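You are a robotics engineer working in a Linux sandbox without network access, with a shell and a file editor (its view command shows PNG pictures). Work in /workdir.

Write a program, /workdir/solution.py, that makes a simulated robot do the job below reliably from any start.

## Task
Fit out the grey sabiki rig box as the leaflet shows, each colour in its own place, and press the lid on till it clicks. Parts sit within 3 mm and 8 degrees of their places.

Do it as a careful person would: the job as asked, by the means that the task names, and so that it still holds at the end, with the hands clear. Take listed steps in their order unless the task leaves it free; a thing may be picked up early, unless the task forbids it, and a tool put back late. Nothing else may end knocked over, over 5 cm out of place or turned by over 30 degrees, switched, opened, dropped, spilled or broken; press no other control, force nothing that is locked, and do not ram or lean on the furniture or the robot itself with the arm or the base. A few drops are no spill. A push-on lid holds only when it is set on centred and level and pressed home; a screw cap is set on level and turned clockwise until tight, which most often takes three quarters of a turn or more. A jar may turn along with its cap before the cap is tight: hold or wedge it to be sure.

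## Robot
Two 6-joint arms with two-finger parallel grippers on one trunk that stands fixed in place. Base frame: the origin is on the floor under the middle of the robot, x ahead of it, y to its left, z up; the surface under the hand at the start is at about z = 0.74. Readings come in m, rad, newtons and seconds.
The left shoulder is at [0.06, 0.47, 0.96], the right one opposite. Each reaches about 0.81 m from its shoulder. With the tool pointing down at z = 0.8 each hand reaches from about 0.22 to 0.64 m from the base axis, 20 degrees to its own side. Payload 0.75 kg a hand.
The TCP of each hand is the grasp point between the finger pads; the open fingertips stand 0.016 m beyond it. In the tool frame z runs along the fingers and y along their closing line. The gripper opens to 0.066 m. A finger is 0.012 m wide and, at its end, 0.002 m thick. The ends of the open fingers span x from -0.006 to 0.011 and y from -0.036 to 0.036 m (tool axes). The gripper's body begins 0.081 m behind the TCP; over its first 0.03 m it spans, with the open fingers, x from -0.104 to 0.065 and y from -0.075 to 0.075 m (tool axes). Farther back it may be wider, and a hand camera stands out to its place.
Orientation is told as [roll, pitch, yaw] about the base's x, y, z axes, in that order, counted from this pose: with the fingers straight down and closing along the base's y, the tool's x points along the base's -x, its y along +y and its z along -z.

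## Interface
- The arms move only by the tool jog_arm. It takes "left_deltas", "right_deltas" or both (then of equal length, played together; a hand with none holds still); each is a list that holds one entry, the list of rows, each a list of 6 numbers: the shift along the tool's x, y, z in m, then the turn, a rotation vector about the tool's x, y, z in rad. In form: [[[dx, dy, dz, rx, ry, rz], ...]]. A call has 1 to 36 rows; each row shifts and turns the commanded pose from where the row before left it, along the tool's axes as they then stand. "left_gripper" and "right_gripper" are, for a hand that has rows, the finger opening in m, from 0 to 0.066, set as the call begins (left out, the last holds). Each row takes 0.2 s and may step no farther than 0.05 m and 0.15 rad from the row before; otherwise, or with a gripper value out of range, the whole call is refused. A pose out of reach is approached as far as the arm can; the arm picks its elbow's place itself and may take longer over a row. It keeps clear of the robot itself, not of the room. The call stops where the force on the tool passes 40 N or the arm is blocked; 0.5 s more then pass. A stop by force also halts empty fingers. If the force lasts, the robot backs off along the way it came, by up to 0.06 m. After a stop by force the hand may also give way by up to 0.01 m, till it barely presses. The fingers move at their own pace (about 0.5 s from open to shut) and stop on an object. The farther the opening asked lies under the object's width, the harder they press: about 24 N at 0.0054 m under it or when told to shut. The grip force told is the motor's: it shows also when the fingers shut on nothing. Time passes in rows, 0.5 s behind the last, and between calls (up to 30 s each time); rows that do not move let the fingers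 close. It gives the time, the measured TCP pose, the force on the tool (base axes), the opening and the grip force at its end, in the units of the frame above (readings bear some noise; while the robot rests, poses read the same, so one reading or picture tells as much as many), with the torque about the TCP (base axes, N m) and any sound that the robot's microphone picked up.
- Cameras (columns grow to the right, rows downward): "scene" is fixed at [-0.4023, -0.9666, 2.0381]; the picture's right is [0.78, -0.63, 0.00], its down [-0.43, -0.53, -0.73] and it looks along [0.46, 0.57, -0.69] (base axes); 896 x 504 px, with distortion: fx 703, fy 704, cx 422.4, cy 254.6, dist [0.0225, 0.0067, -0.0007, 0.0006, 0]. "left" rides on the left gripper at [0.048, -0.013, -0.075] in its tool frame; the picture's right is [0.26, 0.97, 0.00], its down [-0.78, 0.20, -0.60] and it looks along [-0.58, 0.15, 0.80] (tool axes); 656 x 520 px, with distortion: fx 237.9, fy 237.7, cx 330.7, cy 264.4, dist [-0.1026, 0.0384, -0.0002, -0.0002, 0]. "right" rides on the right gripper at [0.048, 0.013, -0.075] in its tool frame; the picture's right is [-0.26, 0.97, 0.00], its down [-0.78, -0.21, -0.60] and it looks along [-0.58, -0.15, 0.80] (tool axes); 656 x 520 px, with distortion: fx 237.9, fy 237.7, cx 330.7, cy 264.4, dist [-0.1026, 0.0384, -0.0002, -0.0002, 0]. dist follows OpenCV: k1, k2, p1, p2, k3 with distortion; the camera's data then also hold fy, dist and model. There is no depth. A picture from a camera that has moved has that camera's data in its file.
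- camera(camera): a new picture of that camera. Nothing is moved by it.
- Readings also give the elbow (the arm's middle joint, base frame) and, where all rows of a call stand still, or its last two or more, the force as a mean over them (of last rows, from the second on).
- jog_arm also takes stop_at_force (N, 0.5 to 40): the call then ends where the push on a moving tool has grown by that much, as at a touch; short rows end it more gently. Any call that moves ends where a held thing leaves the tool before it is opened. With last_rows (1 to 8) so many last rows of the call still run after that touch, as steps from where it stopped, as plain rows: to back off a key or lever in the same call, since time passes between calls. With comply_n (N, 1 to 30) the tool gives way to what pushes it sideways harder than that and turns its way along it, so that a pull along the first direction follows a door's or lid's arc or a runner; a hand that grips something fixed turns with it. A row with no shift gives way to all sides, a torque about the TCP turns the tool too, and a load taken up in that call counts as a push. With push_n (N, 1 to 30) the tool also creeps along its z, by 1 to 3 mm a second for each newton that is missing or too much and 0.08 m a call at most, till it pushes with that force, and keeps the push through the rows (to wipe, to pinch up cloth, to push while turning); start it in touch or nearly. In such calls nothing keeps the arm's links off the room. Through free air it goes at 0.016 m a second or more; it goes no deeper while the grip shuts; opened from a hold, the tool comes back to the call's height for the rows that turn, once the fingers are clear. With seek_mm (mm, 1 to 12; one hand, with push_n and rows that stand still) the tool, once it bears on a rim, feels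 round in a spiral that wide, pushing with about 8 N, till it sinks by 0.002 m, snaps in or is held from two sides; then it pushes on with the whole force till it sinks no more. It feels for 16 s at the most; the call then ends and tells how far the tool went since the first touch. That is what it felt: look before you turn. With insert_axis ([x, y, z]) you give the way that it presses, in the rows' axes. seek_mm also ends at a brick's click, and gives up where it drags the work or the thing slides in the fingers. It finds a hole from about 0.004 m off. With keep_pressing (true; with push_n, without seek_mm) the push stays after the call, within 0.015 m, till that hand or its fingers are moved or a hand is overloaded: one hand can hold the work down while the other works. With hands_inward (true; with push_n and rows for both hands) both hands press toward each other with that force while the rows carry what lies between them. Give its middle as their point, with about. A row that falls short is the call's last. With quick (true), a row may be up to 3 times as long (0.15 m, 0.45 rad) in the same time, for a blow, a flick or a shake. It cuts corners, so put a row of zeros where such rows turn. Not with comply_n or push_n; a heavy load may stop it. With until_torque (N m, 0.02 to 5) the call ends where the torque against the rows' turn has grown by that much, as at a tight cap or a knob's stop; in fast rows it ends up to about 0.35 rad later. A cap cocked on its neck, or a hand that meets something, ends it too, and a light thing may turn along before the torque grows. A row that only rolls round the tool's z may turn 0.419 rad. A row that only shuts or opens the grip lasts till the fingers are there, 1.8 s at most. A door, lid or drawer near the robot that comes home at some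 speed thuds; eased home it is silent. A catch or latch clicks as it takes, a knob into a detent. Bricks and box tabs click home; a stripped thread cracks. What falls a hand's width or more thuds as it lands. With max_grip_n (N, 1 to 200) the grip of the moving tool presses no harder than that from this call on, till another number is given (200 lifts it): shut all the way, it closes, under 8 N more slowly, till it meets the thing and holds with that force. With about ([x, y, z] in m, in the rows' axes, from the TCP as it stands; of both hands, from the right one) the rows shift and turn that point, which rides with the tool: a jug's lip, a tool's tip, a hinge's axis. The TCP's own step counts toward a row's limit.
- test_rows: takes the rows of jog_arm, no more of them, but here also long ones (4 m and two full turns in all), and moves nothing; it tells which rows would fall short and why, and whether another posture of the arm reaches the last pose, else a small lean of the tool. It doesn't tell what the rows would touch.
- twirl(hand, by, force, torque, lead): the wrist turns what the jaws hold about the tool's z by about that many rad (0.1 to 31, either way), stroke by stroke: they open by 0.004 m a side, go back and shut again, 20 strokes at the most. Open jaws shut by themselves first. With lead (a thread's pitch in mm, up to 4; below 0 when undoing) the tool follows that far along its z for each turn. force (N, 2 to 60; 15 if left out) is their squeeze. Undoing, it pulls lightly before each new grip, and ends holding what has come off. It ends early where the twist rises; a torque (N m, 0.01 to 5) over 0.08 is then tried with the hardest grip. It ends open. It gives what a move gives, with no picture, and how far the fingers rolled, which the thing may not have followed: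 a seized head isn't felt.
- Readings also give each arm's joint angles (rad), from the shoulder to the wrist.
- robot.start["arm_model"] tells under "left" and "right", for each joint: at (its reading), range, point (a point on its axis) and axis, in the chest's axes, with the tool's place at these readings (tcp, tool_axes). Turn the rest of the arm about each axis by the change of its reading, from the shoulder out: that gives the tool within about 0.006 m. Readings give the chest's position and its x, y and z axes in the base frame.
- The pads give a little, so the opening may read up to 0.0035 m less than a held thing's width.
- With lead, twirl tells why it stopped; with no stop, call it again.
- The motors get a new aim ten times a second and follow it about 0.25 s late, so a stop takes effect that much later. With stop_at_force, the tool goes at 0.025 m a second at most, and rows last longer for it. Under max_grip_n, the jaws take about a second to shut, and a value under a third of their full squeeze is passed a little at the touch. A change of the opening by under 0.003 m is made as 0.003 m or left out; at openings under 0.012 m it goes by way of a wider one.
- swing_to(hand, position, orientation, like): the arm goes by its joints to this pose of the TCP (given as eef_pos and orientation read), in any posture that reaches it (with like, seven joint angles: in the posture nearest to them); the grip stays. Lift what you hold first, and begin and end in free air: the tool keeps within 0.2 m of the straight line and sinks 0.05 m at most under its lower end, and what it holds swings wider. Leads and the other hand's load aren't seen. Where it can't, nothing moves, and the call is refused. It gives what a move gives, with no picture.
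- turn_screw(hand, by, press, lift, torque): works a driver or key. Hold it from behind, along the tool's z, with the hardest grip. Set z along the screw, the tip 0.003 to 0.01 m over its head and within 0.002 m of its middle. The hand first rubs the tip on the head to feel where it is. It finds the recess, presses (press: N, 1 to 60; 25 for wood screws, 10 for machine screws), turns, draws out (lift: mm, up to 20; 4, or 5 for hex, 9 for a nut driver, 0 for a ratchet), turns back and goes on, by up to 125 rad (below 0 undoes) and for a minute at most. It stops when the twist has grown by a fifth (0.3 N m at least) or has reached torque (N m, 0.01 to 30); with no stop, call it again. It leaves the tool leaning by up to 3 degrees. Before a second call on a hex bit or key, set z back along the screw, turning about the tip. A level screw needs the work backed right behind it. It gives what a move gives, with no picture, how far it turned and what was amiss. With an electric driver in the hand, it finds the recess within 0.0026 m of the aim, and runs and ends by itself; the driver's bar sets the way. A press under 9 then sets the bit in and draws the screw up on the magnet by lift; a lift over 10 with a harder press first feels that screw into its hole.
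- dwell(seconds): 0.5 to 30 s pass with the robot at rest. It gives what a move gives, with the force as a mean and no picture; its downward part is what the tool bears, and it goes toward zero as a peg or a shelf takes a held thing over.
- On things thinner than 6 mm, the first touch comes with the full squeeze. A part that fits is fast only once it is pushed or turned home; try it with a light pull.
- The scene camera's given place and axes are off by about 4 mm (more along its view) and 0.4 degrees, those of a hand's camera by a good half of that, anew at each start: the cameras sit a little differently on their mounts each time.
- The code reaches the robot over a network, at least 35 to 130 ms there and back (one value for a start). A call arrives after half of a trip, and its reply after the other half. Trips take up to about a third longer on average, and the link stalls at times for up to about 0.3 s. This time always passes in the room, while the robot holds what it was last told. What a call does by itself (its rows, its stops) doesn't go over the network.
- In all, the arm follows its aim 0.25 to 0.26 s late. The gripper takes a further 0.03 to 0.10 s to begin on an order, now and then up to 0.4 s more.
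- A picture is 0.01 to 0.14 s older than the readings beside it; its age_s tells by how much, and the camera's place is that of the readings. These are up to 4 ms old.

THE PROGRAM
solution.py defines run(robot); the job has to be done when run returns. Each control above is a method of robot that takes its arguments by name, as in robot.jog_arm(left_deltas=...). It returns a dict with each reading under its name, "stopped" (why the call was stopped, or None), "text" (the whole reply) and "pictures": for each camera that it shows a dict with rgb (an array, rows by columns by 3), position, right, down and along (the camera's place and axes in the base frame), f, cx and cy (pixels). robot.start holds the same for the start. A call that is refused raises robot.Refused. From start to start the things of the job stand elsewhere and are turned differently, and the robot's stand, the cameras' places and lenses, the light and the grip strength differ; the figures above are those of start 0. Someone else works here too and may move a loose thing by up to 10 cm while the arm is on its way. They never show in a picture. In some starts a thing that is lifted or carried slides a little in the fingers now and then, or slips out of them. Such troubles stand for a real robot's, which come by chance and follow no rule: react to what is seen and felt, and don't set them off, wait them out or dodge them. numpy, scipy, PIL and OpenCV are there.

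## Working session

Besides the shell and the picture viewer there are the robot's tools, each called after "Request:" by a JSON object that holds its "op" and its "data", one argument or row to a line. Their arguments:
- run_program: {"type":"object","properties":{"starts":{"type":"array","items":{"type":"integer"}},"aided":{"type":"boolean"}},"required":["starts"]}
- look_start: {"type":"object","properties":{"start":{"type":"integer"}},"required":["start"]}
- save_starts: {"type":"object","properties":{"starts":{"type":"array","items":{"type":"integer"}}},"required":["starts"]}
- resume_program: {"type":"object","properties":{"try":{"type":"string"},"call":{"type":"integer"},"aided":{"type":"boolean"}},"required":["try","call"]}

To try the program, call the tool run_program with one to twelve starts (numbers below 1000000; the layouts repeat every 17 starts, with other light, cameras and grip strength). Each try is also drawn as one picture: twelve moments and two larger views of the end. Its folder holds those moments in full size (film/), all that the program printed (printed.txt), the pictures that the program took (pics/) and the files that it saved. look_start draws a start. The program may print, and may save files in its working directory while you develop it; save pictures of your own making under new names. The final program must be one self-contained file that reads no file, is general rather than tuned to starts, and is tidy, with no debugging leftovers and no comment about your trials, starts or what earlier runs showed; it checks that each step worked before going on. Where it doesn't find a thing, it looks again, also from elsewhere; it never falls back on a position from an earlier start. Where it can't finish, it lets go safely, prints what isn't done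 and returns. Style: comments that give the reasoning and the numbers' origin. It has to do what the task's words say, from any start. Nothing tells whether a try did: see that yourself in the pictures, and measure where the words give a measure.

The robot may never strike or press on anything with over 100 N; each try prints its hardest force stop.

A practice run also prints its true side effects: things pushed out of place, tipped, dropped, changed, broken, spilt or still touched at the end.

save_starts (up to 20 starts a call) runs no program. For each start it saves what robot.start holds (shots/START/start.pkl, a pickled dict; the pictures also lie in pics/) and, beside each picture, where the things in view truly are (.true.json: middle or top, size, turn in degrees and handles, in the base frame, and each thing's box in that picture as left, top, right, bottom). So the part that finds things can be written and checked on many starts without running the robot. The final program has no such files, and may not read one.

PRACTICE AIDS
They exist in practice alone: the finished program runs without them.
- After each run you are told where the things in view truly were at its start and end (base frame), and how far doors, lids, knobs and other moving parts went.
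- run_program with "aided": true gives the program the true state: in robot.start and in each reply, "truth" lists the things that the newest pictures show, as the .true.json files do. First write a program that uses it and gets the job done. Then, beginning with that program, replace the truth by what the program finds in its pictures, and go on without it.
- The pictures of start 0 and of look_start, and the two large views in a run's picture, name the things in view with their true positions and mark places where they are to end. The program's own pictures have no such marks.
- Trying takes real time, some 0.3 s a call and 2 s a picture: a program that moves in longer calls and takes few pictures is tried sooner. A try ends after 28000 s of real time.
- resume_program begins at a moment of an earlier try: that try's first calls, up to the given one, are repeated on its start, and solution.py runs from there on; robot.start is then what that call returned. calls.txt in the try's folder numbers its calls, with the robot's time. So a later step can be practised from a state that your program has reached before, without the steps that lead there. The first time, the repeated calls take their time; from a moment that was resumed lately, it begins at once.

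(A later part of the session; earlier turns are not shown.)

```bash
cd /workdir && wc -l src/*.py && cat src/10_geom.py src/20_vision.py
```

```text
   193 src/10_geom.py
   259 src/20_vision.py
    62 src/30_kit.py
   264 src/40_parts.py
   305 src/50_arm.py
   222 src/60_plan.py
   164 src/70_find.py
   242 src/80_bench.py
   329 src/85_work.py
  2040 total
import copy
import functools
import itertools

import cv2
import numpy as np
from scipy.optimize import linear_sum_assignment
from scipy.spatial.transform import Rotation

# ------------------------------------------------------------------ poses
# Lengths are millimetres and poses are 4 x 4 matrices throughout.

X, Y, Z = np.eye(3)
DEG = np.pi / 180


def unit(v):
    v = np.asarray(v, float)
    return v / np.maximum(np.linalg.norm(v, axis=-1, keepdims=True), 1e-12)


def rotation(vector):
    angle = np.linalg.norm(vector)
    if angle < 1e-12:
        return np.eye(3)
    x, y, z = np.asarray(vector) / angle
    k = np.array([[0, -z, y], [z, 0, -x], [-y, x, 0]])
    return np.eye(3) + np.sin(angle) * k + (1 - np.cos(angle)) * k @ k


def rotvec(matrix):
    return Rotation.from_matrix(matrix[:3, :3]).as_rotvec()


def pose(position=(0, 0, 0), axes=np.eye(3)):
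    result = np.eye(4)
    result[:3, :3], result[:3, 3] = axes, position
    return result


def turn(vector):
    return pose(axes=rotation(vector))


def inverse(t):
    return pose(-t[:3, :3].T @ t[:3, 3], t[:3, :3].T)


def carry(t, points):
    return np.asarray(points, float) @ t[:3, :3].T + t[:3, 3]


def squared_up(axes):
    u, _, vt = np.linalg.svd(axes)
    return u @ vt


def nudged(t, step):
    """The pose shifted by step[:3] and turned about its own origin by step[3:], both in outer axes."""
    return pose(t[:3, 3] + step[:3], rotation(step[3:]) @ t[:3, :3])


def difference(a, b):
    """The step that nudges pose b onto pose a."""
    return np.r_[a[:3, 3] - b[:3, 3], rotvec(a[:3, :3] @ b[:3, :3].T)]


def raised(t, height):
    return pose(t[:3, 3] + height * Z, t[:3, :3])


def spread(shift, angle, axes=np.eye(3), lever=np.zeros(3)):
    """Covariance of a step from standard deviations (mm, degrees) along the given axes.

    The lever leads from the point that the turns are about to the origin of what is stepped.
    """
    root = np.kron(np.eye(2), axes[:3, :3])
    root[:3, 3:] = np.cross(axes[:3, :3].T, lever).T
    root = root * np.r_[np.broadcast_to(shift, 3), np.broadcast_to(angle, 3) * DEG]
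    return root @ root.T


# ------------------------------------------------------------------ shapes

class Solid:
    """A convex solid lofted through rings of corners, with points strewn along its edges.

    The light comes from above: 'shade' is the share of a level face's brightness that an upright one shows.
    """

    SPACING = 1.5

    def __init__(self, rings, colour, smooth=False, drawn=True, shade=0.65):
        v = np.array(rings, float)
        k, n = v.shape[:2]
        w = np.roll(v, -1, 1)
        sides = np.cross(w[1:] - v[:-1], v[1:] - w[:-1]).reshape(-1, 3)
        caps = np.cross(v[[0, -1]], w[[0, -1]]).sum(1)
        normals = unit(np.vstack([sides, caps]))
        on_face = np.vstack([((v[1:] + w[1:] + v[:-1] + w[:-1]) / 4).reshape(-1, 3), v[[0, -1]].mean(1)])
        self.corners = v.reshape(-1, 3)
        self.centre = self.corners.mean(0)
        self.radius = np.linalg.norm(self.corners - self.centre, axis=1).max()
        self.normals = normals * np.sign(((on_face - self.centre) * normals).sum(1))[:, None]
        self.offsets = (self.normals * on_face).sum(1)
        self.colour, self.drawn, self.shade = np.array(colour, float), drawn, shade

        side = np.arange((k - 1) * n).reshape(k - 1, n)
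        layers = np.vstack([np.full(n, side.size), side, np.full(n, side.size + 1)])
        start = np.vstack([v.reshape(-1, 3), v[:-1].reshape(-1, 3)])
        run = np.vstack([w.reshape(-1, 3), v[1:].reshape(-1, 3)]) - start
        faces = np.array([np.r_[layers[:-1].ravel(), side.ravel()],
                          np.r_[layers[1:].ravel(), np.roll(side, 1, 1).ravel()]])
        # The facets of a round solid meet in edges that show only as its outline.
        sharp = np.r_[np.ones(k * n, bool), np.full(side.size, not smooth)]
        length = np.linalg.norm(run, axis=1)
        count = np.where(length < 0.3, 0, np.ceil(length / self.SPACING)).astype(int)
        edge = np.repeat(np.arange(len(run)), count)
        share = (np.arange(len(edge)) - np.repeat(np.cumsum(count) - count, count) + 0.5) / count[edge]
        self.edge_points = start[edge] + share[:, None] * run[edge]
        self.edge_runs = run[edge] / count[edge, None]
        self.edge_normals = self.normals[faces[:, edge]]
        self.edge_sharp = sharp[edge]


def block(xs, ys, zs, colour, **options):
    ring = [(xs[0], ys[0]), (xs[1], ys[0]), (xs[1], ys[1]), (xs[0], ys[1])]
    return Solid([[(x, y, z) for x, y in ring] for z in zs], colour, **options)


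def lathe(profile, colour, at=(0, 0), facets=32, **options):
    """A solid of revolution about z; the profile is a list of (radius, z)."""
    angles = np.arange(facets) * 2 * np.pi / facets
    grow = 2 / (1 + np.cos(np.pi / facets))      # the facets straddle the true circle
    return Solid([np.c_[at[0] + r * grow * np.cos(angles), at[1] + r * grow * np.sin(angles), np.full(facets, z)]
                  for r, z in profile], colour, smooth=True, **options)


def spot(radius, at, z, colour):
    """A round mark on a level face: a screw head, or the mouth of a hole."""
    return lathe([(radius, z - 1), (radius, z + 0.05)], colour, at, facets=24)


class Shape:
    """A rigid group of solids."""

    def __init__(self, solids):
        self.solids = solids
        drawn = [s for s in solids if s.drawn]
        self.points = np.vstack([s.edge_points for s in drawn])
        self.runs = np.vstack([s.edge_runs for s in drawn])
        self.normals = np.concatenate([s.edge_normals for s in drawn], 1)
        self.sharp = np.concatenate([s.edge_sharp for s in drawn])
        self.lots = np.arange(len(self.points)) * 0.618034 % 1     # evenly spread, for thinning out
        self.centres = np.array([s.centre for s in solids])
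        self.radii = np.array([s.radius for s in solids])
        self.corners = np.vstack([s.corners for s in solids])
        self.radius = np.linalg.norm(self.corners, axis=1).max()


class Body:
    """A shape at a pose."""

    def __init__(self, shape, where=np.eye(4)):
        self.shape, self.pose = shape, where


def cast(bodies, eye, rays):
    """Distance, shaded colour and body index of what each unit ray from the eye meets first."""
    depth = np.full(len(rays), np.inf)
    colour = np.tile(np.array(BACKGROUND, float), (len(rays), 1))
    owner = np.full(len(rays), -1)
    for index, body in enumerate(bodies):
        shape, origin, local = body.shape, carry(inverse(body.pose), eye), rays @ body.pose[:3, :3]
        toward = shape.centres - origin
        ahead = toward @ local.T
        near = (ahead ** 2 >= ((toward ** 2).sum(1) - shape.radii ** 2)[:, None]) & (ahead > -shape.radii[:, None])
        for solid, candidates in zip(shape.solids, near):
            rows = np.flatnonzero(candidates)
            if not len(rows):
                continue
            slope = solid.normals @ local[rows].T
            reach = (solid.offsets - solid.normals @ origin)[:, None] / np.where(slope == 0, 1e-12, slope)
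            entries = np.where(slope < 0, reach, -np.inf)
            entry = entries.max(0)
            hit = (entry > 0) & (entry < np.where(slope < 0, np.inf, reach).min(0)) & (entry < depth[rows])
            rows = rows[hit]
            up = solid.normals[entries[:, hit].argmax(0)] @ body.pose[2, :3]
            depth[rows], owner[rows] = entry[hit], index
            colour[rows] = solid.colour * (solid.shade + (1 - solid.shade) * up.clip(-0.2, 1))[:, None]
    return depth, colour, owner


# ------------------------------------------------------------------ pictures

class View:
    """A picture with its lens and the pose of its camera (columns: right, down, along)."""

    def __init__(self, picture):
        self.rgb = np.asarray(picture["rgb"])[:, :, :3].astype(np.float32)
        self.size = np.array(self.rgb.shape[1::-1])
        self.focal = np.array([picture["f"], picture.get("fy", picture["f"])])
        self.middle = np.array([picture["cx"], picture["cy"]])
        self.lens = np.array(picture.get("dist", np.zeros(5)), float)
        axes = np.array([picture["right"], picture["down"], picture["along"]], float).T
        self.told = pose(1000 * np.array(picture["position"]), squared_up(axes))
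        self.pose = self.told
        self.hand = []          # the bodies that ride with the camera and hide part of its picture

    @property
    def eye(self):
        return self.pose[:3, 3]

    def _distort(self, flat):
        k1, k2, p1, p2, k3 = self.lens
        x, y = flat[..., 0], flat[..., 1]
        r = x * x + y * y
        gain = 1 + r * (k1 + r * (k2 + r * k3))
        return np.stack([x * gain + 2 * p1 * x * y + p2 * (r + 2 * x * x),
                         y * gain + p1 * (r + 2 * y * y) + 2 * p2 * x * y], -1)

    def pixels(self, points):
        local = (points - self.eye) @ self.pose[:3, :3]
        return self._distort(local[..., :2] / np.maximum(local[..., 2:], 1.0)) * self.focal + self.middle

    def rays(self, pixels):
        seen = (np.asarray(pixels, float) - self.middle) / self.focal
        flat = seen.copy()
        for _ in range(12):
            flat += 0.8 * (seen - self._distort(flat))
        return unit(np.concatenate([flat, np.ones_like(flat[..., :1])], -1) @ self.pose[:3, :3].T)

    def at_height(self, pixels, z):
        rays = self.rays(pixels)
        return self.eye + rays * (z - self.eye[2]) / np.minimum(rays[..., 2:], -1e-6)

    def shows(self, pixels, margin=3):
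        inside = (pixels > margin) & (pixels < (self.size - 1 - margin).astype(np.float32))
        return inside[..., 0] & inside[..., 1]

    def colours(self, pixels):
        return lookup(self.rgb, pixels)

    @functools.lru_cache(maxsize=5)
    def slopes(self, blur):
        """Gradients in x and y of the blurred picture, and that picture."""
        soft = cv2.GaussianBlur(self.rgb, (0, 0), blur)
        return cv2.Sobel(soft, -1, 1, 0, scale=0.125), cv2.Sobel(soft, -1, 0, 1, scale=0.125), soft


def lookup(image, pixels):
    """Bilinear samples of an image at pixel positions of any shape."""
    pixels = np.asarray(pixels, np.float32)
    flat = pixels.reshape(-1, 2)
    padded = np.zeros((len(flat) // 512 * 512 + 512, 2), np.float32)
    padded[:len(flat)] = flat
    found = cv2.remap(image, padded.reshape(-1, 512, 2), None, cv2.INTER_LINEAR, borderMode=cv2.BORDER_REPLICATE)
    return found.reshape(len(padded), -1)[:len(flat)].reshape(pixels.shape[:-1] + image.shape[2:])


DARK = 12.0     # grey levels added before ratios are taken, so that grain in the shadows is no edge


class Edges:
    """The visible edge points of some bodies, each with the change of colour expected across it.

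    Colour changes are ratios, so they hold under any brightness and colour cast. With 'shadow',
    either side may also lie in a shadow that deep (a logarithm), such as the hand casts on a part.
    """

    def __init__(self, view, bodies, others, most=1200, side=1.2, shun=(), shadow=0.0):
        points, runs, lots, source = [], [], [], []
        for index, body in enumerate(bodies):
            shape = body.shape
            facing = ((carry(inverse(body.pose), view.eye) - shape.points) * shape.normals).sum(-1) > 0
            rows = np.flatnonzero((facing[0] != facing[1]) | (facing[0] & shape.sharp))
            points.append(carry(body.pose, shape.points[rows]))
            runs.append(shape.runs[rows] @ body.pose[:3, :3].T)
            lots.append(shape.lots[rows])
            source.append(np.c_[np.full(len(rows), index), rows])
        points, runs, lots, source = map(np.concatenate, (points, runs, lots, source))
        pixels = view.pixels(points)
        along = view.pixels(points + runs) - pixels
        length = np.linalg.norm(along, axis=1)
        inside = view.shows(pixels) & ((points - view.eye) @ view.pose[:3, 2] > 10)
        # About one point in 2 px is all that holds news; about half of those picked turn out hidden.
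        pitch = max(2.0, np.minimum(length[inside], 8).sum() / (2 * most))
        rows = np.flatnonzero(inside & (lots < length / pitch))
        everything = list(bodies) + list(others) + list(shun)
        distance = np.linalg.norm(points[rows] - view.eye, axis=1)
        rows = rows[cast(everything, view.eye, unit(points[rows] - view.eye))[0] > distance - 0.4]
        across = unit(along[rows])[:, ::-1] * [1, -1]
        _, colour, _ = cast(everything, view.eye, view.rays(
            np.concatenate([pixels[rows] + side * across, pixels[rows] - side * across])))
        change = np.subtract(*np.split(np.log(colour + DARK), 2))
        size = np.linalg.norm(change, axis=1)
        keep = size > 0.12
        if shun:
            # Beside a finger the finger's own outline would be taken for the edge.
            probes = np.concatenate([pixels[rows] + (side + 3) * across, pixels[rows] - (side + 3) * across])
            keep &= (cast(shun, view.eye, view.rays(probes))[2] < 0).reshape(2, -1).all(0)
        rows = rows[keep]
        self.points, self.runs, self.source = points[rows], runs[rows], source[rows]
        self.size = size[keep]
        changes = [unit(change[keep])] + [0.88 * unit(change[keep] + s * shadow) for s in (-1, 1) if shadow]
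        self.changes = np.stack(changes, 1).astype(np.float32)

    def __len__(self):
        return len(self.points)

    def in_picture(self, view, motion, pivot):
        """Pixels, their derivatives by a step about the pivot, and the directions across the edges."""
        points = carry(motion, self.points)
        pixels = view.pixels(points)
        by_shift = np.stack([view.pixels(points + 0.1 * axis) - pixels for axis in (X, Y, Z)], -1) / 0.1
        by_turn = np.cross((points - pivot)[:, None], by_shift)
        across = unit(np.einsum("nij,nj->ni", by_shift, self.runs @ motion[:3, :3].T))[:, ::-1] * [1, -1]
        return pixels, np.concatenate([by_shift, by_turn], -1), across

    def response(self, view, pixels, across, blur):
        """How much the picture at pixels (points x trials x 2) looks like each edge, from 0 to 1, and the raw slope."""
        gx, gy, soft = (np.ascontiguousarray(lookup(image, pixels).swapaxes(1, 2)) for image in view.slopes(blur))
        nx, ny = across.T.astype(np.float32)[:, :, None, None]
        slope = gx * nx + gy * ny
        scale = np.float32(2.5 * np.hypot(blur, 0.8)) / (soft + DARK)       # from a blurred step's slope to its height
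        wanted = np.maximum((self.changes @ (slope * scale)).max(1), 0)
        total = ((gx * gx + gy * gy) * scale * scale).sum(1)
        # An edge of another direction or another colour change counts for little.
        strength = wanted * wanted * wanted / (total + 1e-4)
        half = np.minimum(0.25 * self.size, 0.25).astype(np.float32)[:, None]
        return strength ** 2 / (strength ** 2 + half ** 2) * view.shows(pixels, 1), (self.changes @ slope).max(1)

    def candidates(self, view, pixels, across, reach, blur):
        """Offsets (px) and strengths of the three best edges within reach across each point."""
        pitch = max(1.0, blur / 1.5)
        offsets = np.arange(-np.ceil(reach / pitch) - 1, np.ceil(reach / pitch) + 2) * pitch
        strength, slope = self.response(view, pixels[:, None] + offsets[:, None] * across[:, None], across, blur)
        before, here, after = slope[:, :-2], slope[:, 1:-1], slope[:, 2:]
        strength = strength[:, 1:-1] * ((here > before) & (here >= after))
        place = offsets[1:-1] + 0.5 * pitch * (before - after) / np.minimum(before + after - 2 * here, -1e-6)
        best = np.argsort(-strength, axis=1)[:, :3]
        return np.take_along_axis(place, best, 1).clip(-99, 99), np.take_along_axis(strength, best, 1)


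class Match:
    """Outcome of a fit: the pose, its covariance, and the share of the expected edges that was seen."""

    def __init__(self, where, cov, score, count):
        self.pose, self.cov, self.score, self.count = where, cov, score, count


RANDOM = np.random.default_rng(0)


def rough_steps(view, edges, pivot, cov, blurs, keep):
    """The best few steps from a random search within the covariance, narrowed down blur by blur."""
    values, vectors = np.linalg.eigh(cov)
    root = vectors * np.sqrt(values.clip(0))
    pixels, slopes, across = edges.in_picture(view, np.eye(4), pivot)
    moves = (slopes @ root).astype(np.float32)
    sway = np.sqrt((moves ** 2).sum(1).mean(0)) + 1e-6          # px moved per standard deviation
    trials = RANDOM.normal(size=(int(np.clip(2 * sway @ sway, 900, 5000)), 6))
    trials[0] = 0
    for blur in blurs:
        places = pixels[:, None].astype(np.float32) + (moves @ trials.T.astype(np.float32)).transpose(0, 2, 1)
        score = edges.response(view, places, across, blur)[0].mean(0) - 0.004 * (trials ** 2).sum(1)
        ranked = trials[np.argsort(-score)]
        best = []
        for trial in ranked[:200]:
            if len(best) < 6 and all(np.linalg.norm((trial - b) * sway) > 1.5 * blur for b in best):
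                best.append(trial)
        jitter = RANDOM.normal(size=(len(best), 60, 6)) * np.minimum(0.6 * blur / sway, 0.6)
        jitter[:, 0] = 0
        trials = (np.array(best)[:, None] + jitter).reshape(-1, 6)
    return [root @ b for b in best[:keep]]


def refine(view, edges, frame, step, cov, reaches, prior=None):
    """Fit the pose of a frame that carries the edges, starting a step away from it."""
    information = np.linalg.inv(cov)
    prior = frame if prior is None else prior
    now = nudged(frame, step)
    normal, score = information, 0.0
    if len(edges) < 8:
        return Match(now, cov, score, len(edges))
    for reach in reaches:
        pixels, slopes, across = edges.in_picture(view, now @ inverse(frame), now[:3, 3])
        jacobian = np.einsum("ni,nij->nj", across, slopes)
        place, strength = edges.candidates(view, pixels, across, reach, 0.8 if reach < 7 else 1.5)
        off, step = difference(now, prior), np.zeros(6)
        for width in np.geomspace(reach / 2, max(reach / 5, 0.7), 6):
            miss = place - (jacobian @ step)[:, None]
            weight = strength * np.exp(-0.5 * (miss / width) ** 2)
            weight /= weight.sum(1, keepdims=True) + 0.25
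            # Neighbouring points share their errors: together they count as 1 px each, not a fraction.
            scale = 1 / max(width, 1.0) ** 2
            normal = information + scale * jacobian.T @ (weight.sum(1)[:, None] * jacobian)
            step = np.linalg.solve(normal, scale * jacobian.T @ (weight * place).sum(1) - information @ off)
        score = (strength * np.exp(-0.5 * (place - (jacobian @ step)[:, None]) ** 2)).max(1).mean()
        now = nudged(now, step)
    return Match(now, np.linalg.inv(normal), score, len(edges))


def sway_px(view, edges, pivot, cov):
    """How far the edges may lie off in the picture (root mean square, px)."""
    slopes = edges.in_picture(view, np.eye(4), pivot)[1]
    return np.sqrt(np.einsum("nij,jk,nik->n", slopes, cov, slopes).mean())


def align(view, bodies, others, frame, cov, **options):
    """Match of the frame that carries the bodies; the bodies themselves are left where they are."""
    edges = Edges(view, bodies, others, 500, **options)
    if len(edges) < 8:
        return Match(frame, cov, 0.0, 0)
    sway = sway_px(view, edges, frame[:3, 3], cov)
    steps = [np.zeros(6)]
    if sway > 3:
        blurs = [blur for blur in (8.0, 5.0, 3.0, 1.5) if blur < sway / 2.5] or [1.5]
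        coarse = Edges(view, bodies, others, 200, side=max(blurs[0] / 1.5, 1.2), **options)
        if len(coarse) >= 8:
            steps += rough_steps(view, coarse, frame[:3, 3], cov, blurs + [1.5], 3)
    reaches = (8, 4) if sway > 3 else (5,)
    return max((refine(view, edges, frame, step, cov, reaches) for step in steps), key=lambda m: m.score)


def fit_body(view, body, others, cov, shun=(), shadow=0.6):
    """Match of one body near its pose."""
    rough = align(view, [body], others, body.pose, cov, shun=shun, shadow=shadow)
    edges = Edges(view, [Body(body.shape, rough.pose)], others, shun=shun, shadow=shadow)
    return refine(view, edges, rough.pose, np.zeros(6), cov, (4, 2.5), prior=body.pose)


def fit_camera(view, bodies, others, frame, cov, shun=()):
    """Correct the view's pose by bodies that are known to stand still.

    The camera rides on the frame, as do the shunned bodies (the fingers and what they hold);
    all are moved. Returns the match of the frame.
    """
    def ride(world_motion):
        back = inverse(world_motion)
        view.pose = back @ view.pose
        for body in shun:
            body.pose = back @ body.pose
        return back

    now = ride(align(view, bodies, others, frame, cov, shun=shun).pose @ inverse(frame)) @ frame
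    edges = Edges(view, bodies, others, 1500, shun=shun)
    match = refine(view, edges, now, np.zeros(6), cov, (4, 2.5), prior=now @ inverse(frame) @ now)
    match.pose = ride(match.pose @ inverse(now)) @ now
    return match
```

```bash
cd /workdir && cat src/30_kit.py src/40_parts.py
```

```text
# ------------------------------------------------------------------ the kit
# Kit axes: the origin lies on the board under the middle of the box, y runs along the box
# to the robot's left, z is up. Sizes were measured in close pictures of the kit; colours
# are those of a level face in plain light, and only their ratios count.

BACKGROUND, TABLE, BOARD = (150, 140, 130), (122, 137, 112), (218, 172, 118)
GREY, WOOD, BRASS, WHITE = (98, 96, 93), (165, 114, 70), (215, 175, 95), (240, 235, 225)

TABLE_Z, FLOOR_Z, SHOULDER_Z, LIP_Z = -18, 4, 18, 24
BAY_X, DIVIDER_X, WINDER_X = -31.5, -11, 19.5       # the three rows of the box, front to back
SLOT_YS = range(90, -91, -30)
GROOVE_YS, RING_YS = (6, -71), (-16, -49)

# Where the board's holders keep the parts that are not loose.
STAND_X, STAND_YS = -15, range(151, 356, 34)
STRIP_X, STRIP_YS = -155, {8: 270, 7: 190, 6: 310, 5: 230}      # by the sinker's radius
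CLIP_X, CLIP_YS = -140, (-20, -65)
RAIL_X, RAIL_Y = 80, -250


def kit_shape():
    """The table, the board with its holders, and the empty box."""
    solids = [block((-245, 500), (-900, 700), (-40, TABLE_Z), TABLE, drawn=False),
              block((-194.6, 104.4), (-379.3, 379.3), (TABLE_Z, 0), BOARD),
              block((-47, 47), (-108, 108), (0, FLOOR_Z), (62, 60, 58), drawn=False),
              block((STAND_X - 25, STAND_X + 25), (151, 355), (0, 0.1), (55, 42, 28), drawn=False),
              block((STRIP_X - 14.2, STRIP_X + 14.2), (170, 330), (0, 12), WOOD, shade=0.55)]
    solids += [spot(r + 1.3, (STRIP_X, y), 12, (50, 35, 25)) for r, y in STRIP_YS.items()]
    for y in RING_YS:
        solids += [lathe([(14.2, FLOOR_Z), (14.2, 14.5)], GREY, (BAY_X, y), shade=0.25),
                   spot(11.9, (BAY_X, y), 14.5, (45, 45, 44))]

    def add(colour, xs, ys, zs):
        solids.append(block(xs, ys, zs, colour, shade=0.35 if colour == GREY else 0.5))

    for s in (-1, 1):
        def band(middle, near, far):
            return middle + s * near, middle + s * far

        for x, y, zs in ((53.5, 114.5, (0, SHOULDER_Z)), (50, 111, (SHOULDER_Z, LIP_Z))):
            add(GREY, band(0, 47, x), (-y, y), zs)
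            add(GREY, (-x, x), band(0, 108, y), zs)
        add(GREY, (-47, -16), band(0, 105, 108), (FLOOR_Z, 16))
        add(GREY, band(DIVIDER_X, 2.9, 4.9), (-108, 108), (FLOOR_Z, 10))
        for y in SLOT_YS:
            add(GREY, (-6, 47), band(y, 8.9, 11), (FLOOR_Z, 20))
        for y in GROOVE_YS:
            add(GREY, (-47, -16), band(y, 2.9, 4.9), (FLOOR_Z, 16))
        add(WOOD, band(0, 54.4, 65.9), (-25, 25), (0, 9))
        add(WOOD, (-25, 25), band(0, 115.5, 127), (0, 9))
        for e in (-1, 1):
            add(GREY, band(DIVIDER_X, 2.9, 4.9), (e * 104, e * 108), (FLOOR_Z, LIP_Z))
            solids += [spot(3, (s * 60.1, e * 16), 9, BRASS), spot(3, (e * 16, s * 121.2), 9, BRASS)]
            add(WOOD, band(RAIL_X, 2.2, 8), (RAIL_Y + e * 65, RAIL_Y + e * 95), (0, 12))
        add(WOOD, band(STAND_X, 25.4, 33.1), (137.2, 369.4), (0, 13.8))
        for y in STAND_YS:
            add(WOOD, (STAND_X - 25.4, STAND_X + 25.4), band(y, 9.4, 13.2), (0, 14))
        for y in CLIP_YS:
            add(WOOD, (CLIP_X - 17, CLIP_X + 17), band(y, 1.8, 8), (0, 12))
    return Shape(solids)


# ------------------------------------------------------------------ the parts
# A part's own axes have their origin in its middle and lie along the kit's once it is in place.

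PAD = np.array([3.8, 0, 11])        # tool axes: the middle of a fingertip's last 10 mm
FULL_GRIP = 200


def spins(axis, count):
    result = np.tile(np.eye(4), (count, 1, 1))
    result[:, :3, :3] = Rotation.from_rotvec(np.outer(np.arange(count) * 2 * np.pi / count, axis)).as_matrix()
    return result


def products(first, second):
    return (first[:, None] @ second).reshape(-1, 4, 4)


def step(x=0, y=0, z=0, about_x=0, about_y=0):
    return np.array([x, y, z, about_x * DEG, about_y * DEG, 0])


# How firmly a part's footing fixes it: standard deviations of its lean (degrees) and its height (mm).
LEVEL, SLOTTED, PERCHED = (0.3, 0.1), (2, 0.15), (4, 1.5)


class Berth:
    """A pose to set a part down in, this deep under its rim, with the way there as steps from that pose.

    The first step is lined up by camera in free air; on the later ones the part may touch walls.
    """

    def __init__(self, where, depth, way=None):
        self.pose, self.depth = where, depth
        self.way = way or [step(z=z) for z in (depth + 2.5, depth - 4.5) if z > 1.5] + [step(z=-0.5)]

    def at(self, where):
        return Berth(where, self.depth, self.way)

    def down_to(self, height):
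        """The way, ended at this height."""
        way = np.array(self.way)
        end = np.array([np.interp(-height, -way[:, 2], column) for column in way.T])
        return [point for point in way if point[2] > height + 1.2] + [end]


class Part(Body):
    """One thing of the kit: its shape, how it can be held and lie, and where it belongs."""

    def __init__(self, name, solids, berth, holds, turns=(), axis=None, homes=(), squeeze=FULL_GRIP, spare=0):
        super().__init__(Shape(solids), None)
        self.name, self.berth, self.axis, self.homes = name, berth, axis, list(homes)
        self.colour = solids[0].colour
        # What to look for it by: each key is a colour and the corners of the patches that have it.
        self.keys = [(self.colour, [np.vstack([solid.corners[::len(solid.corners) // 16 or 1] for solid in solids
                                               if (solid.colour == self.colour).all()])])]
        self.squeeze = squeeze          # N
        self.spare = spare              # mm it may be let fall when the fingers have no room at the very bottom
        self.relays = list(homes)       # where it can wait upright for another grip
        self.host = None                # the part that it sits in
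        self.least_score = 0.3          # the share of its edges that has to show
        self.label = None               # what is printed on its sides along x, at 2 px a millimetre
        self.half = np.abs(self.shape.corners).max(0)
        self.footing = SLOTTED
        self.last = np.zeros(3)         # where it was when it got lost
        self.ambiguous = False          # whether a close look still has to tell its pose from the look-alikes

        # Twins are the turns that leave the part looking the same.
        flips = np.eye(4)[None]
        for flip in turns:
            flips = products(flips, spins(flip, 2))
        self.twins = flips if axis is None else products(flips, spins(axis, 24))
        self.fine_twins = flips if axis is None else products(flips, spins(axis, 360))

        # A hold is a pad point, a closing line, a width and a cost; the hand may come from any side of it.
        grips = []
        for point, closing, _, _ in holds:
            first = pose(axes=np.c_[np.cross(Z, closing), closing, -Z] if closing[2] == 0 else np.c_[Y, Z, X])
            grips.append(pose(point) @ products(spins(closing, 48) @ first, spins(Z, 2)) @ pose(-PAD))
        self.grips = np.concatenate(grips)
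        self.widths, self.grip_costs = np.repeat([hold[2:] for hold in holds], 96, axis=0).T

    @property
    def place(self):
        return self.berth.pose if self.host is None else self.host.pose @ self.berth.pose

    def lose(self):
        if self.pose is not None:
            self.last, self.pose = self.pose[:3, 3], None

    def twin_nearest(self, target, where):
        twins = target @ self.fine_twins
        return twins[np.einsum("nij,ij->n", twins[:, :3, :3], where[:3, :3]).argmax()]

    def error(self, where, target):
        """Distance (mm) and angle (degrees) from a target."""
        off = difference(where, self.twin_nearest(target, where))
        return np.linalg.norm(off[:3]), np.linalg.norm(off[3:]) / DEG

    def distinct(self, poses):
        """The poses, less those that are twins of an earlier one."""
        found, twins = [], np.zeros((1, 9))
        for where in poses:
            if (twins @ where[:3, :3].ravel()).max() < 2.99:        # the trace of a turn by 6 degrees
                found.append(where)
                twins = np.vstack([twins, (where @ self.fine_twins)[:, :3, :3].reshape(-1, 9)])
        return found

    def righted(self, where):
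        """The twin of a pose that has the same side up as one of the rests, so that their grips agree."""
        twins, ups = where @ self.fine_twins, np.array([rest[2, :3] for rest in self.rests])
        kept = np.einsum("nii->n", self.fine_twins)
        return twins[((twins[:, 2, :3] @ ups.T).max(1) + 1e-4 * kept).argmax()]

    def look_alikes(self, where):
        """The poses on the same footing that fill the same space to 2 mm, this one first; none stands on its head."""
        cube = Rotation.create_group("O").as_matrix()
        others = [where @ pose(axes=axes) for axes in cube if np.abs(np.abs(axes) @ self.half - self.half).max() < 2]
        others = self.distinct([where] + [self.righted(other) for other in others if other[2, 2] > -0.5])
        return [raised(other, (np.abs(other[2, :3]) - np.abs(where[2, :3])) @ self.half) for other in others]

    def rests(self):
        """The poses in which it can lie on a level top at the origin, twins left out."""
        found = []
        for vector in (0 * X, X, -X, Y, -Y, 2 * X):
            lying = turn(vector * np.pi / 2)
            up = lying[2, :3]
            footprint = np.sort(self.half[np.abs(up) < 0.5])
            height = -(self.shape.corners @ up).min()
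            steady = footprint[0] > 0.2 * height and (height <= min(self.half.max() / 1.2, 30) or up[2] > 0.5)
            if steady and not any((self.twins[:, :3, :3] @ up @ other[2, :3]).max() > 0.99 for other in found):
                found.append(raised(lying, height))
        return found


def plate(half, colour):
    return block(*[(-h, h) for h in half], colour)


def level(degrees):
    return np.array([np.cos(degrees * DEG), np.sin(degrees * DEG), 0])


def in_front_row(y, half_height, room):
    """A berth between the front wall and the rail, for a part that has this much room each way along x.

    The wall stands 20 mm over the floor, the ribs across 12 mm and the rail 6 mm. So the part passes one rim
    at a time, keeping off the wall and the corners at first, and is then leant on the wall to pass the rail.
    """
    clear, lean, inward = 2.1 - room, 2.5 * room - 4, -y / 90
    return Berth(pose((BAY_X, y, FLOOR_Z + half_height)), 20,
                 [step(clear, inward, 22.5), step(clear, inward, 16), step(clear / 2, 0, 13.5), step(clear / 2, 0, 8.5),
                  step(lean, 0, 7.2), step(lean, 0, 2.5), step(lean / 3, 0, -0.5)])


HOLES = {8: -31.5, 7: -9.5, 6: 12.5, 5: 34.5}       # the rack's holes along its length, by the sinker's radius
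HOLE_DEPTH = 22


def make_rack():
    solids = [plate((14.9, 45.9, 15), (230, 194, 141))]
    solids += [spot(r + 0.9, (0, y), 15, (80, 63, 43)) for r, y in HOLES.items()]
    holds = [((0, y, z), X, 29.8, cost + abs(y) / 60) for y in (0, -15, 15) for z, cost in ((10.5, 0), (0, 0.5))]
    rack = Part("sinker rack", solids, in_front_row(58, 15, 0.6), holds, spare=4)
    rack.least_score = 0.5
    # Its wood is hardly told from the board's, but its holes are.
    rack.keys.insert(0, (solids[1].colour, [hole.corners[24::2] for hole in solids[1:]]))
    return rack


def make_sinker(radius, rack):
    solids = [lathe([(radius, -21.5), (radius, 12.5), (radius / 2, 16.5)], (105, 98, 95))]
    holds = [((0, 0, z), level(a), 2 * radius, cost) for a in range(0, 180, 15) for z, cost in ((8.5, 0), (0, 0.5))]
    holds.append(((0, 0, -2.5), Z, 38, 1.5))
    berth = Berth(pose((0, HOLES[radius], 15 - HOLE_DEPTH + 21.5)), HOLE_DEPTH)
    sinker = Part(f"{2 * radius} mm sinker", solids, berth, holds, axis=Z, spare=4,
                  homes=[Berth(pose((STRIP_X, STRIP_YS[radius], 3 + 21.5)), 9)])
    sinker.host = rack
    return sinker


def make_long_divider():
    # Its length leaves 0.6 mm at each end. So it goes in tipped: the low end first, with room
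    # to spare, and the other follows while the first is kept against its wall.
    berth = Berth(pose((DIVIDER_X, 0, FLOOR_Z + 16)), 20,
                  [step(y=-1.8, z=26.5, about_x=-2.2), step(y=-1.8, z=19.8, about_x=-2.2),
                   step(y=2.4, z=19, about_x=-2.2), step(y=2.2, z=13), step(y=1, z=2), step(z=-0.5)])
    holds = [((0, y, 9), X, 3, abs(y) / 60) for y in range(-60, 61, 15)]
    return Part("long divider", [plate((1.5, 107.4, 16), WHITE)], berth, holds, turns=(Z, X),
                homes=[Berth(pose((RAIL_X, RAIL_Y, 16)), 12)])


def make_short_divider(groove_y, clip_y):
    holds = [((0, 0, 12.5), Y, 3, 0), ((0, 0, 12.5), X, 29.8, 2)]
    return Part("short divider", [plate((14.9, 1.5, 17), WHITE)], in_front_row(groove_y, 17, 0.6), holds, turns=(Z, X),
                homes=[Berth(pose((CLIP_X, clip_y, 17)), 12)], spare=9)


# The word on the carton, 36 x 13 mm. It reads from the bottom up, and nothing else tells the top from the bottom.
SNAPS = (" ####  ## ###   ####  ######  #### ",
         "## ### ######   ####  ## ### ## ###",
         "####   ######  ###### ###### ####  ",
         "  #### ######  ###### #####    ####",
         "## ### ## ###  ###### ###    ## ###",
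         " ####  ## ### ### ### ###     #### ")


def make_carton():
    holds = [((0, 0, z), closing, width, cost) for closing, width in ((X, 28.4), (Y, 26.5))
             for z, cost in ((16.5, 0), (0, 0.3))] + [((0, 0, 0), Z, 48, 1)]
    carton = Part("snap carton", [plate((14.2, 13.25, 24), (135, 85, 60))], in_front_row(-90.5, 24, 1.3),
                  holds, turns=(Z,), squeeze=8)
    carton.label = cv2.resize((np.array([list(row) for row in SNAPS]) == "#").astype(np.float32), (72, 26))
    return carton


def make_tube(name, colour, y):
    solids = [lathe([(10.75, -23.2), (10.75, 12.5)], colour), lathe([(11.35, 12.5), (11.35, 23.2)], colour)]
    holds = [((0, 0, z), level(a), width, cost) for a in range(0, 180, 15)
             for z, width, cost in ((18, 22.2, 0), (0, 21, 0.3), (7, 21, 0.6), (-9, 21, 0.6))] + [((0, 0, 0), Z, 46.4, 1)]
    return Part(f"{name} bead tube", solids, Berth(pose((BAY_X, y, FLOOR_Z + 23.2)), 10.5), holds, axis=Z, squeeze=15)


WINDERS = {"red": (190, 45, 40), "orange": (235, 115, 40), "yellow": (225, 190, 45), "green": (50, 135, 65),
           "teal": (25, 130, 130), "blue": (40, 85, 165), "purple": (115, 65, 160)}     # in the leaflet's order


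def make_winder(name, slot_y):
    """A winder's own z is its axis, which lies along the box."""
    on_edge = rotation(X * np.pi / 2)
    solids = [lathe([(26.5, 2.2 * s), (26.5, 7.5 * s)], WINDERS[name], facets=48) for s in (-1, 1)]
    solids += [lathe([(25.9, -2.2), (25.9, 2.2)], (185, 180, 160)), lathe([(10.2, -7.55), (10.2, 7.55)], (215, 200, 180))]
    slots = {y: Berth(pose((WINDER_X, y, FLOOR_Z + 26.5), on_edge), 16) for y in SLOT_YS}
    holds = [(17 * level(a), Z, 15, 0) for a in range(0, 360, 30)]
    holds += [((0, 0, 0), level(a), 53, 1) for a in range(0, 180, 15)]
    winder = Part(f"{name} winder", solids, slots[slot_y], holds, turns=(X,), axis=Z,
                  homes=[Berth(pose((STAND_X, y, 26.2), on_edge), 14) for y in STAND_YS])
    winder.relays += slots.values()
    return winder


def make_lid():
    solids = [block((-7, 7), (-39.4, 39.4), (23, 39), (95, 90, 88)), plate((53.4, 114.2, 23), (190, 165, 140))]
    holds = [((0, y, 32), X, 14, abs(y) / 40) for y in range(-30, 31, 10)]
    loose = SHOULDER_Z + 1      # where its rim rests till it is pressed home
    return Part("lid", solids, Berth(pose((0, 0, loose + 23)), LIP_Z - loose), holds, turns=(Z,))


def leaflet_steps():
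    """The parts, in the groups and the order of the leaflet's steps 2 to 8."""
    rack = make_rack()
    return [[rack],
            [make_sinker(radius, rack) for radius in HOLES],
            [make_long_divider()],
            [make_short_divider(*ys) for ys in zip(GROOVE_YS, CLIP_YS)],
            [make_carton(), make_tube("pink", (240, 130, 155), RING_YS[1]), make_tube("green", (130, 205, 70), RING_YS[0])],
            # The far slots first: their winders change hands in a middle slot, which has to be free for that.
            [make_winder(*pair) for pair in zip(WINDERS, SLOT_YS)][::-1],
            [make_lid()]]


# The leaflet: an A3 card that leans back by 29.5 degrees, with its lower edge at the origin.
EASEL = Shape([Solid([[(x + dx, y, z) for dx, y in ((0, -210), (0, 210), (3, 210), (3, -210))]
                      for x, z in ((0, 0), (149, 263))], (250, 240, 225))])
```

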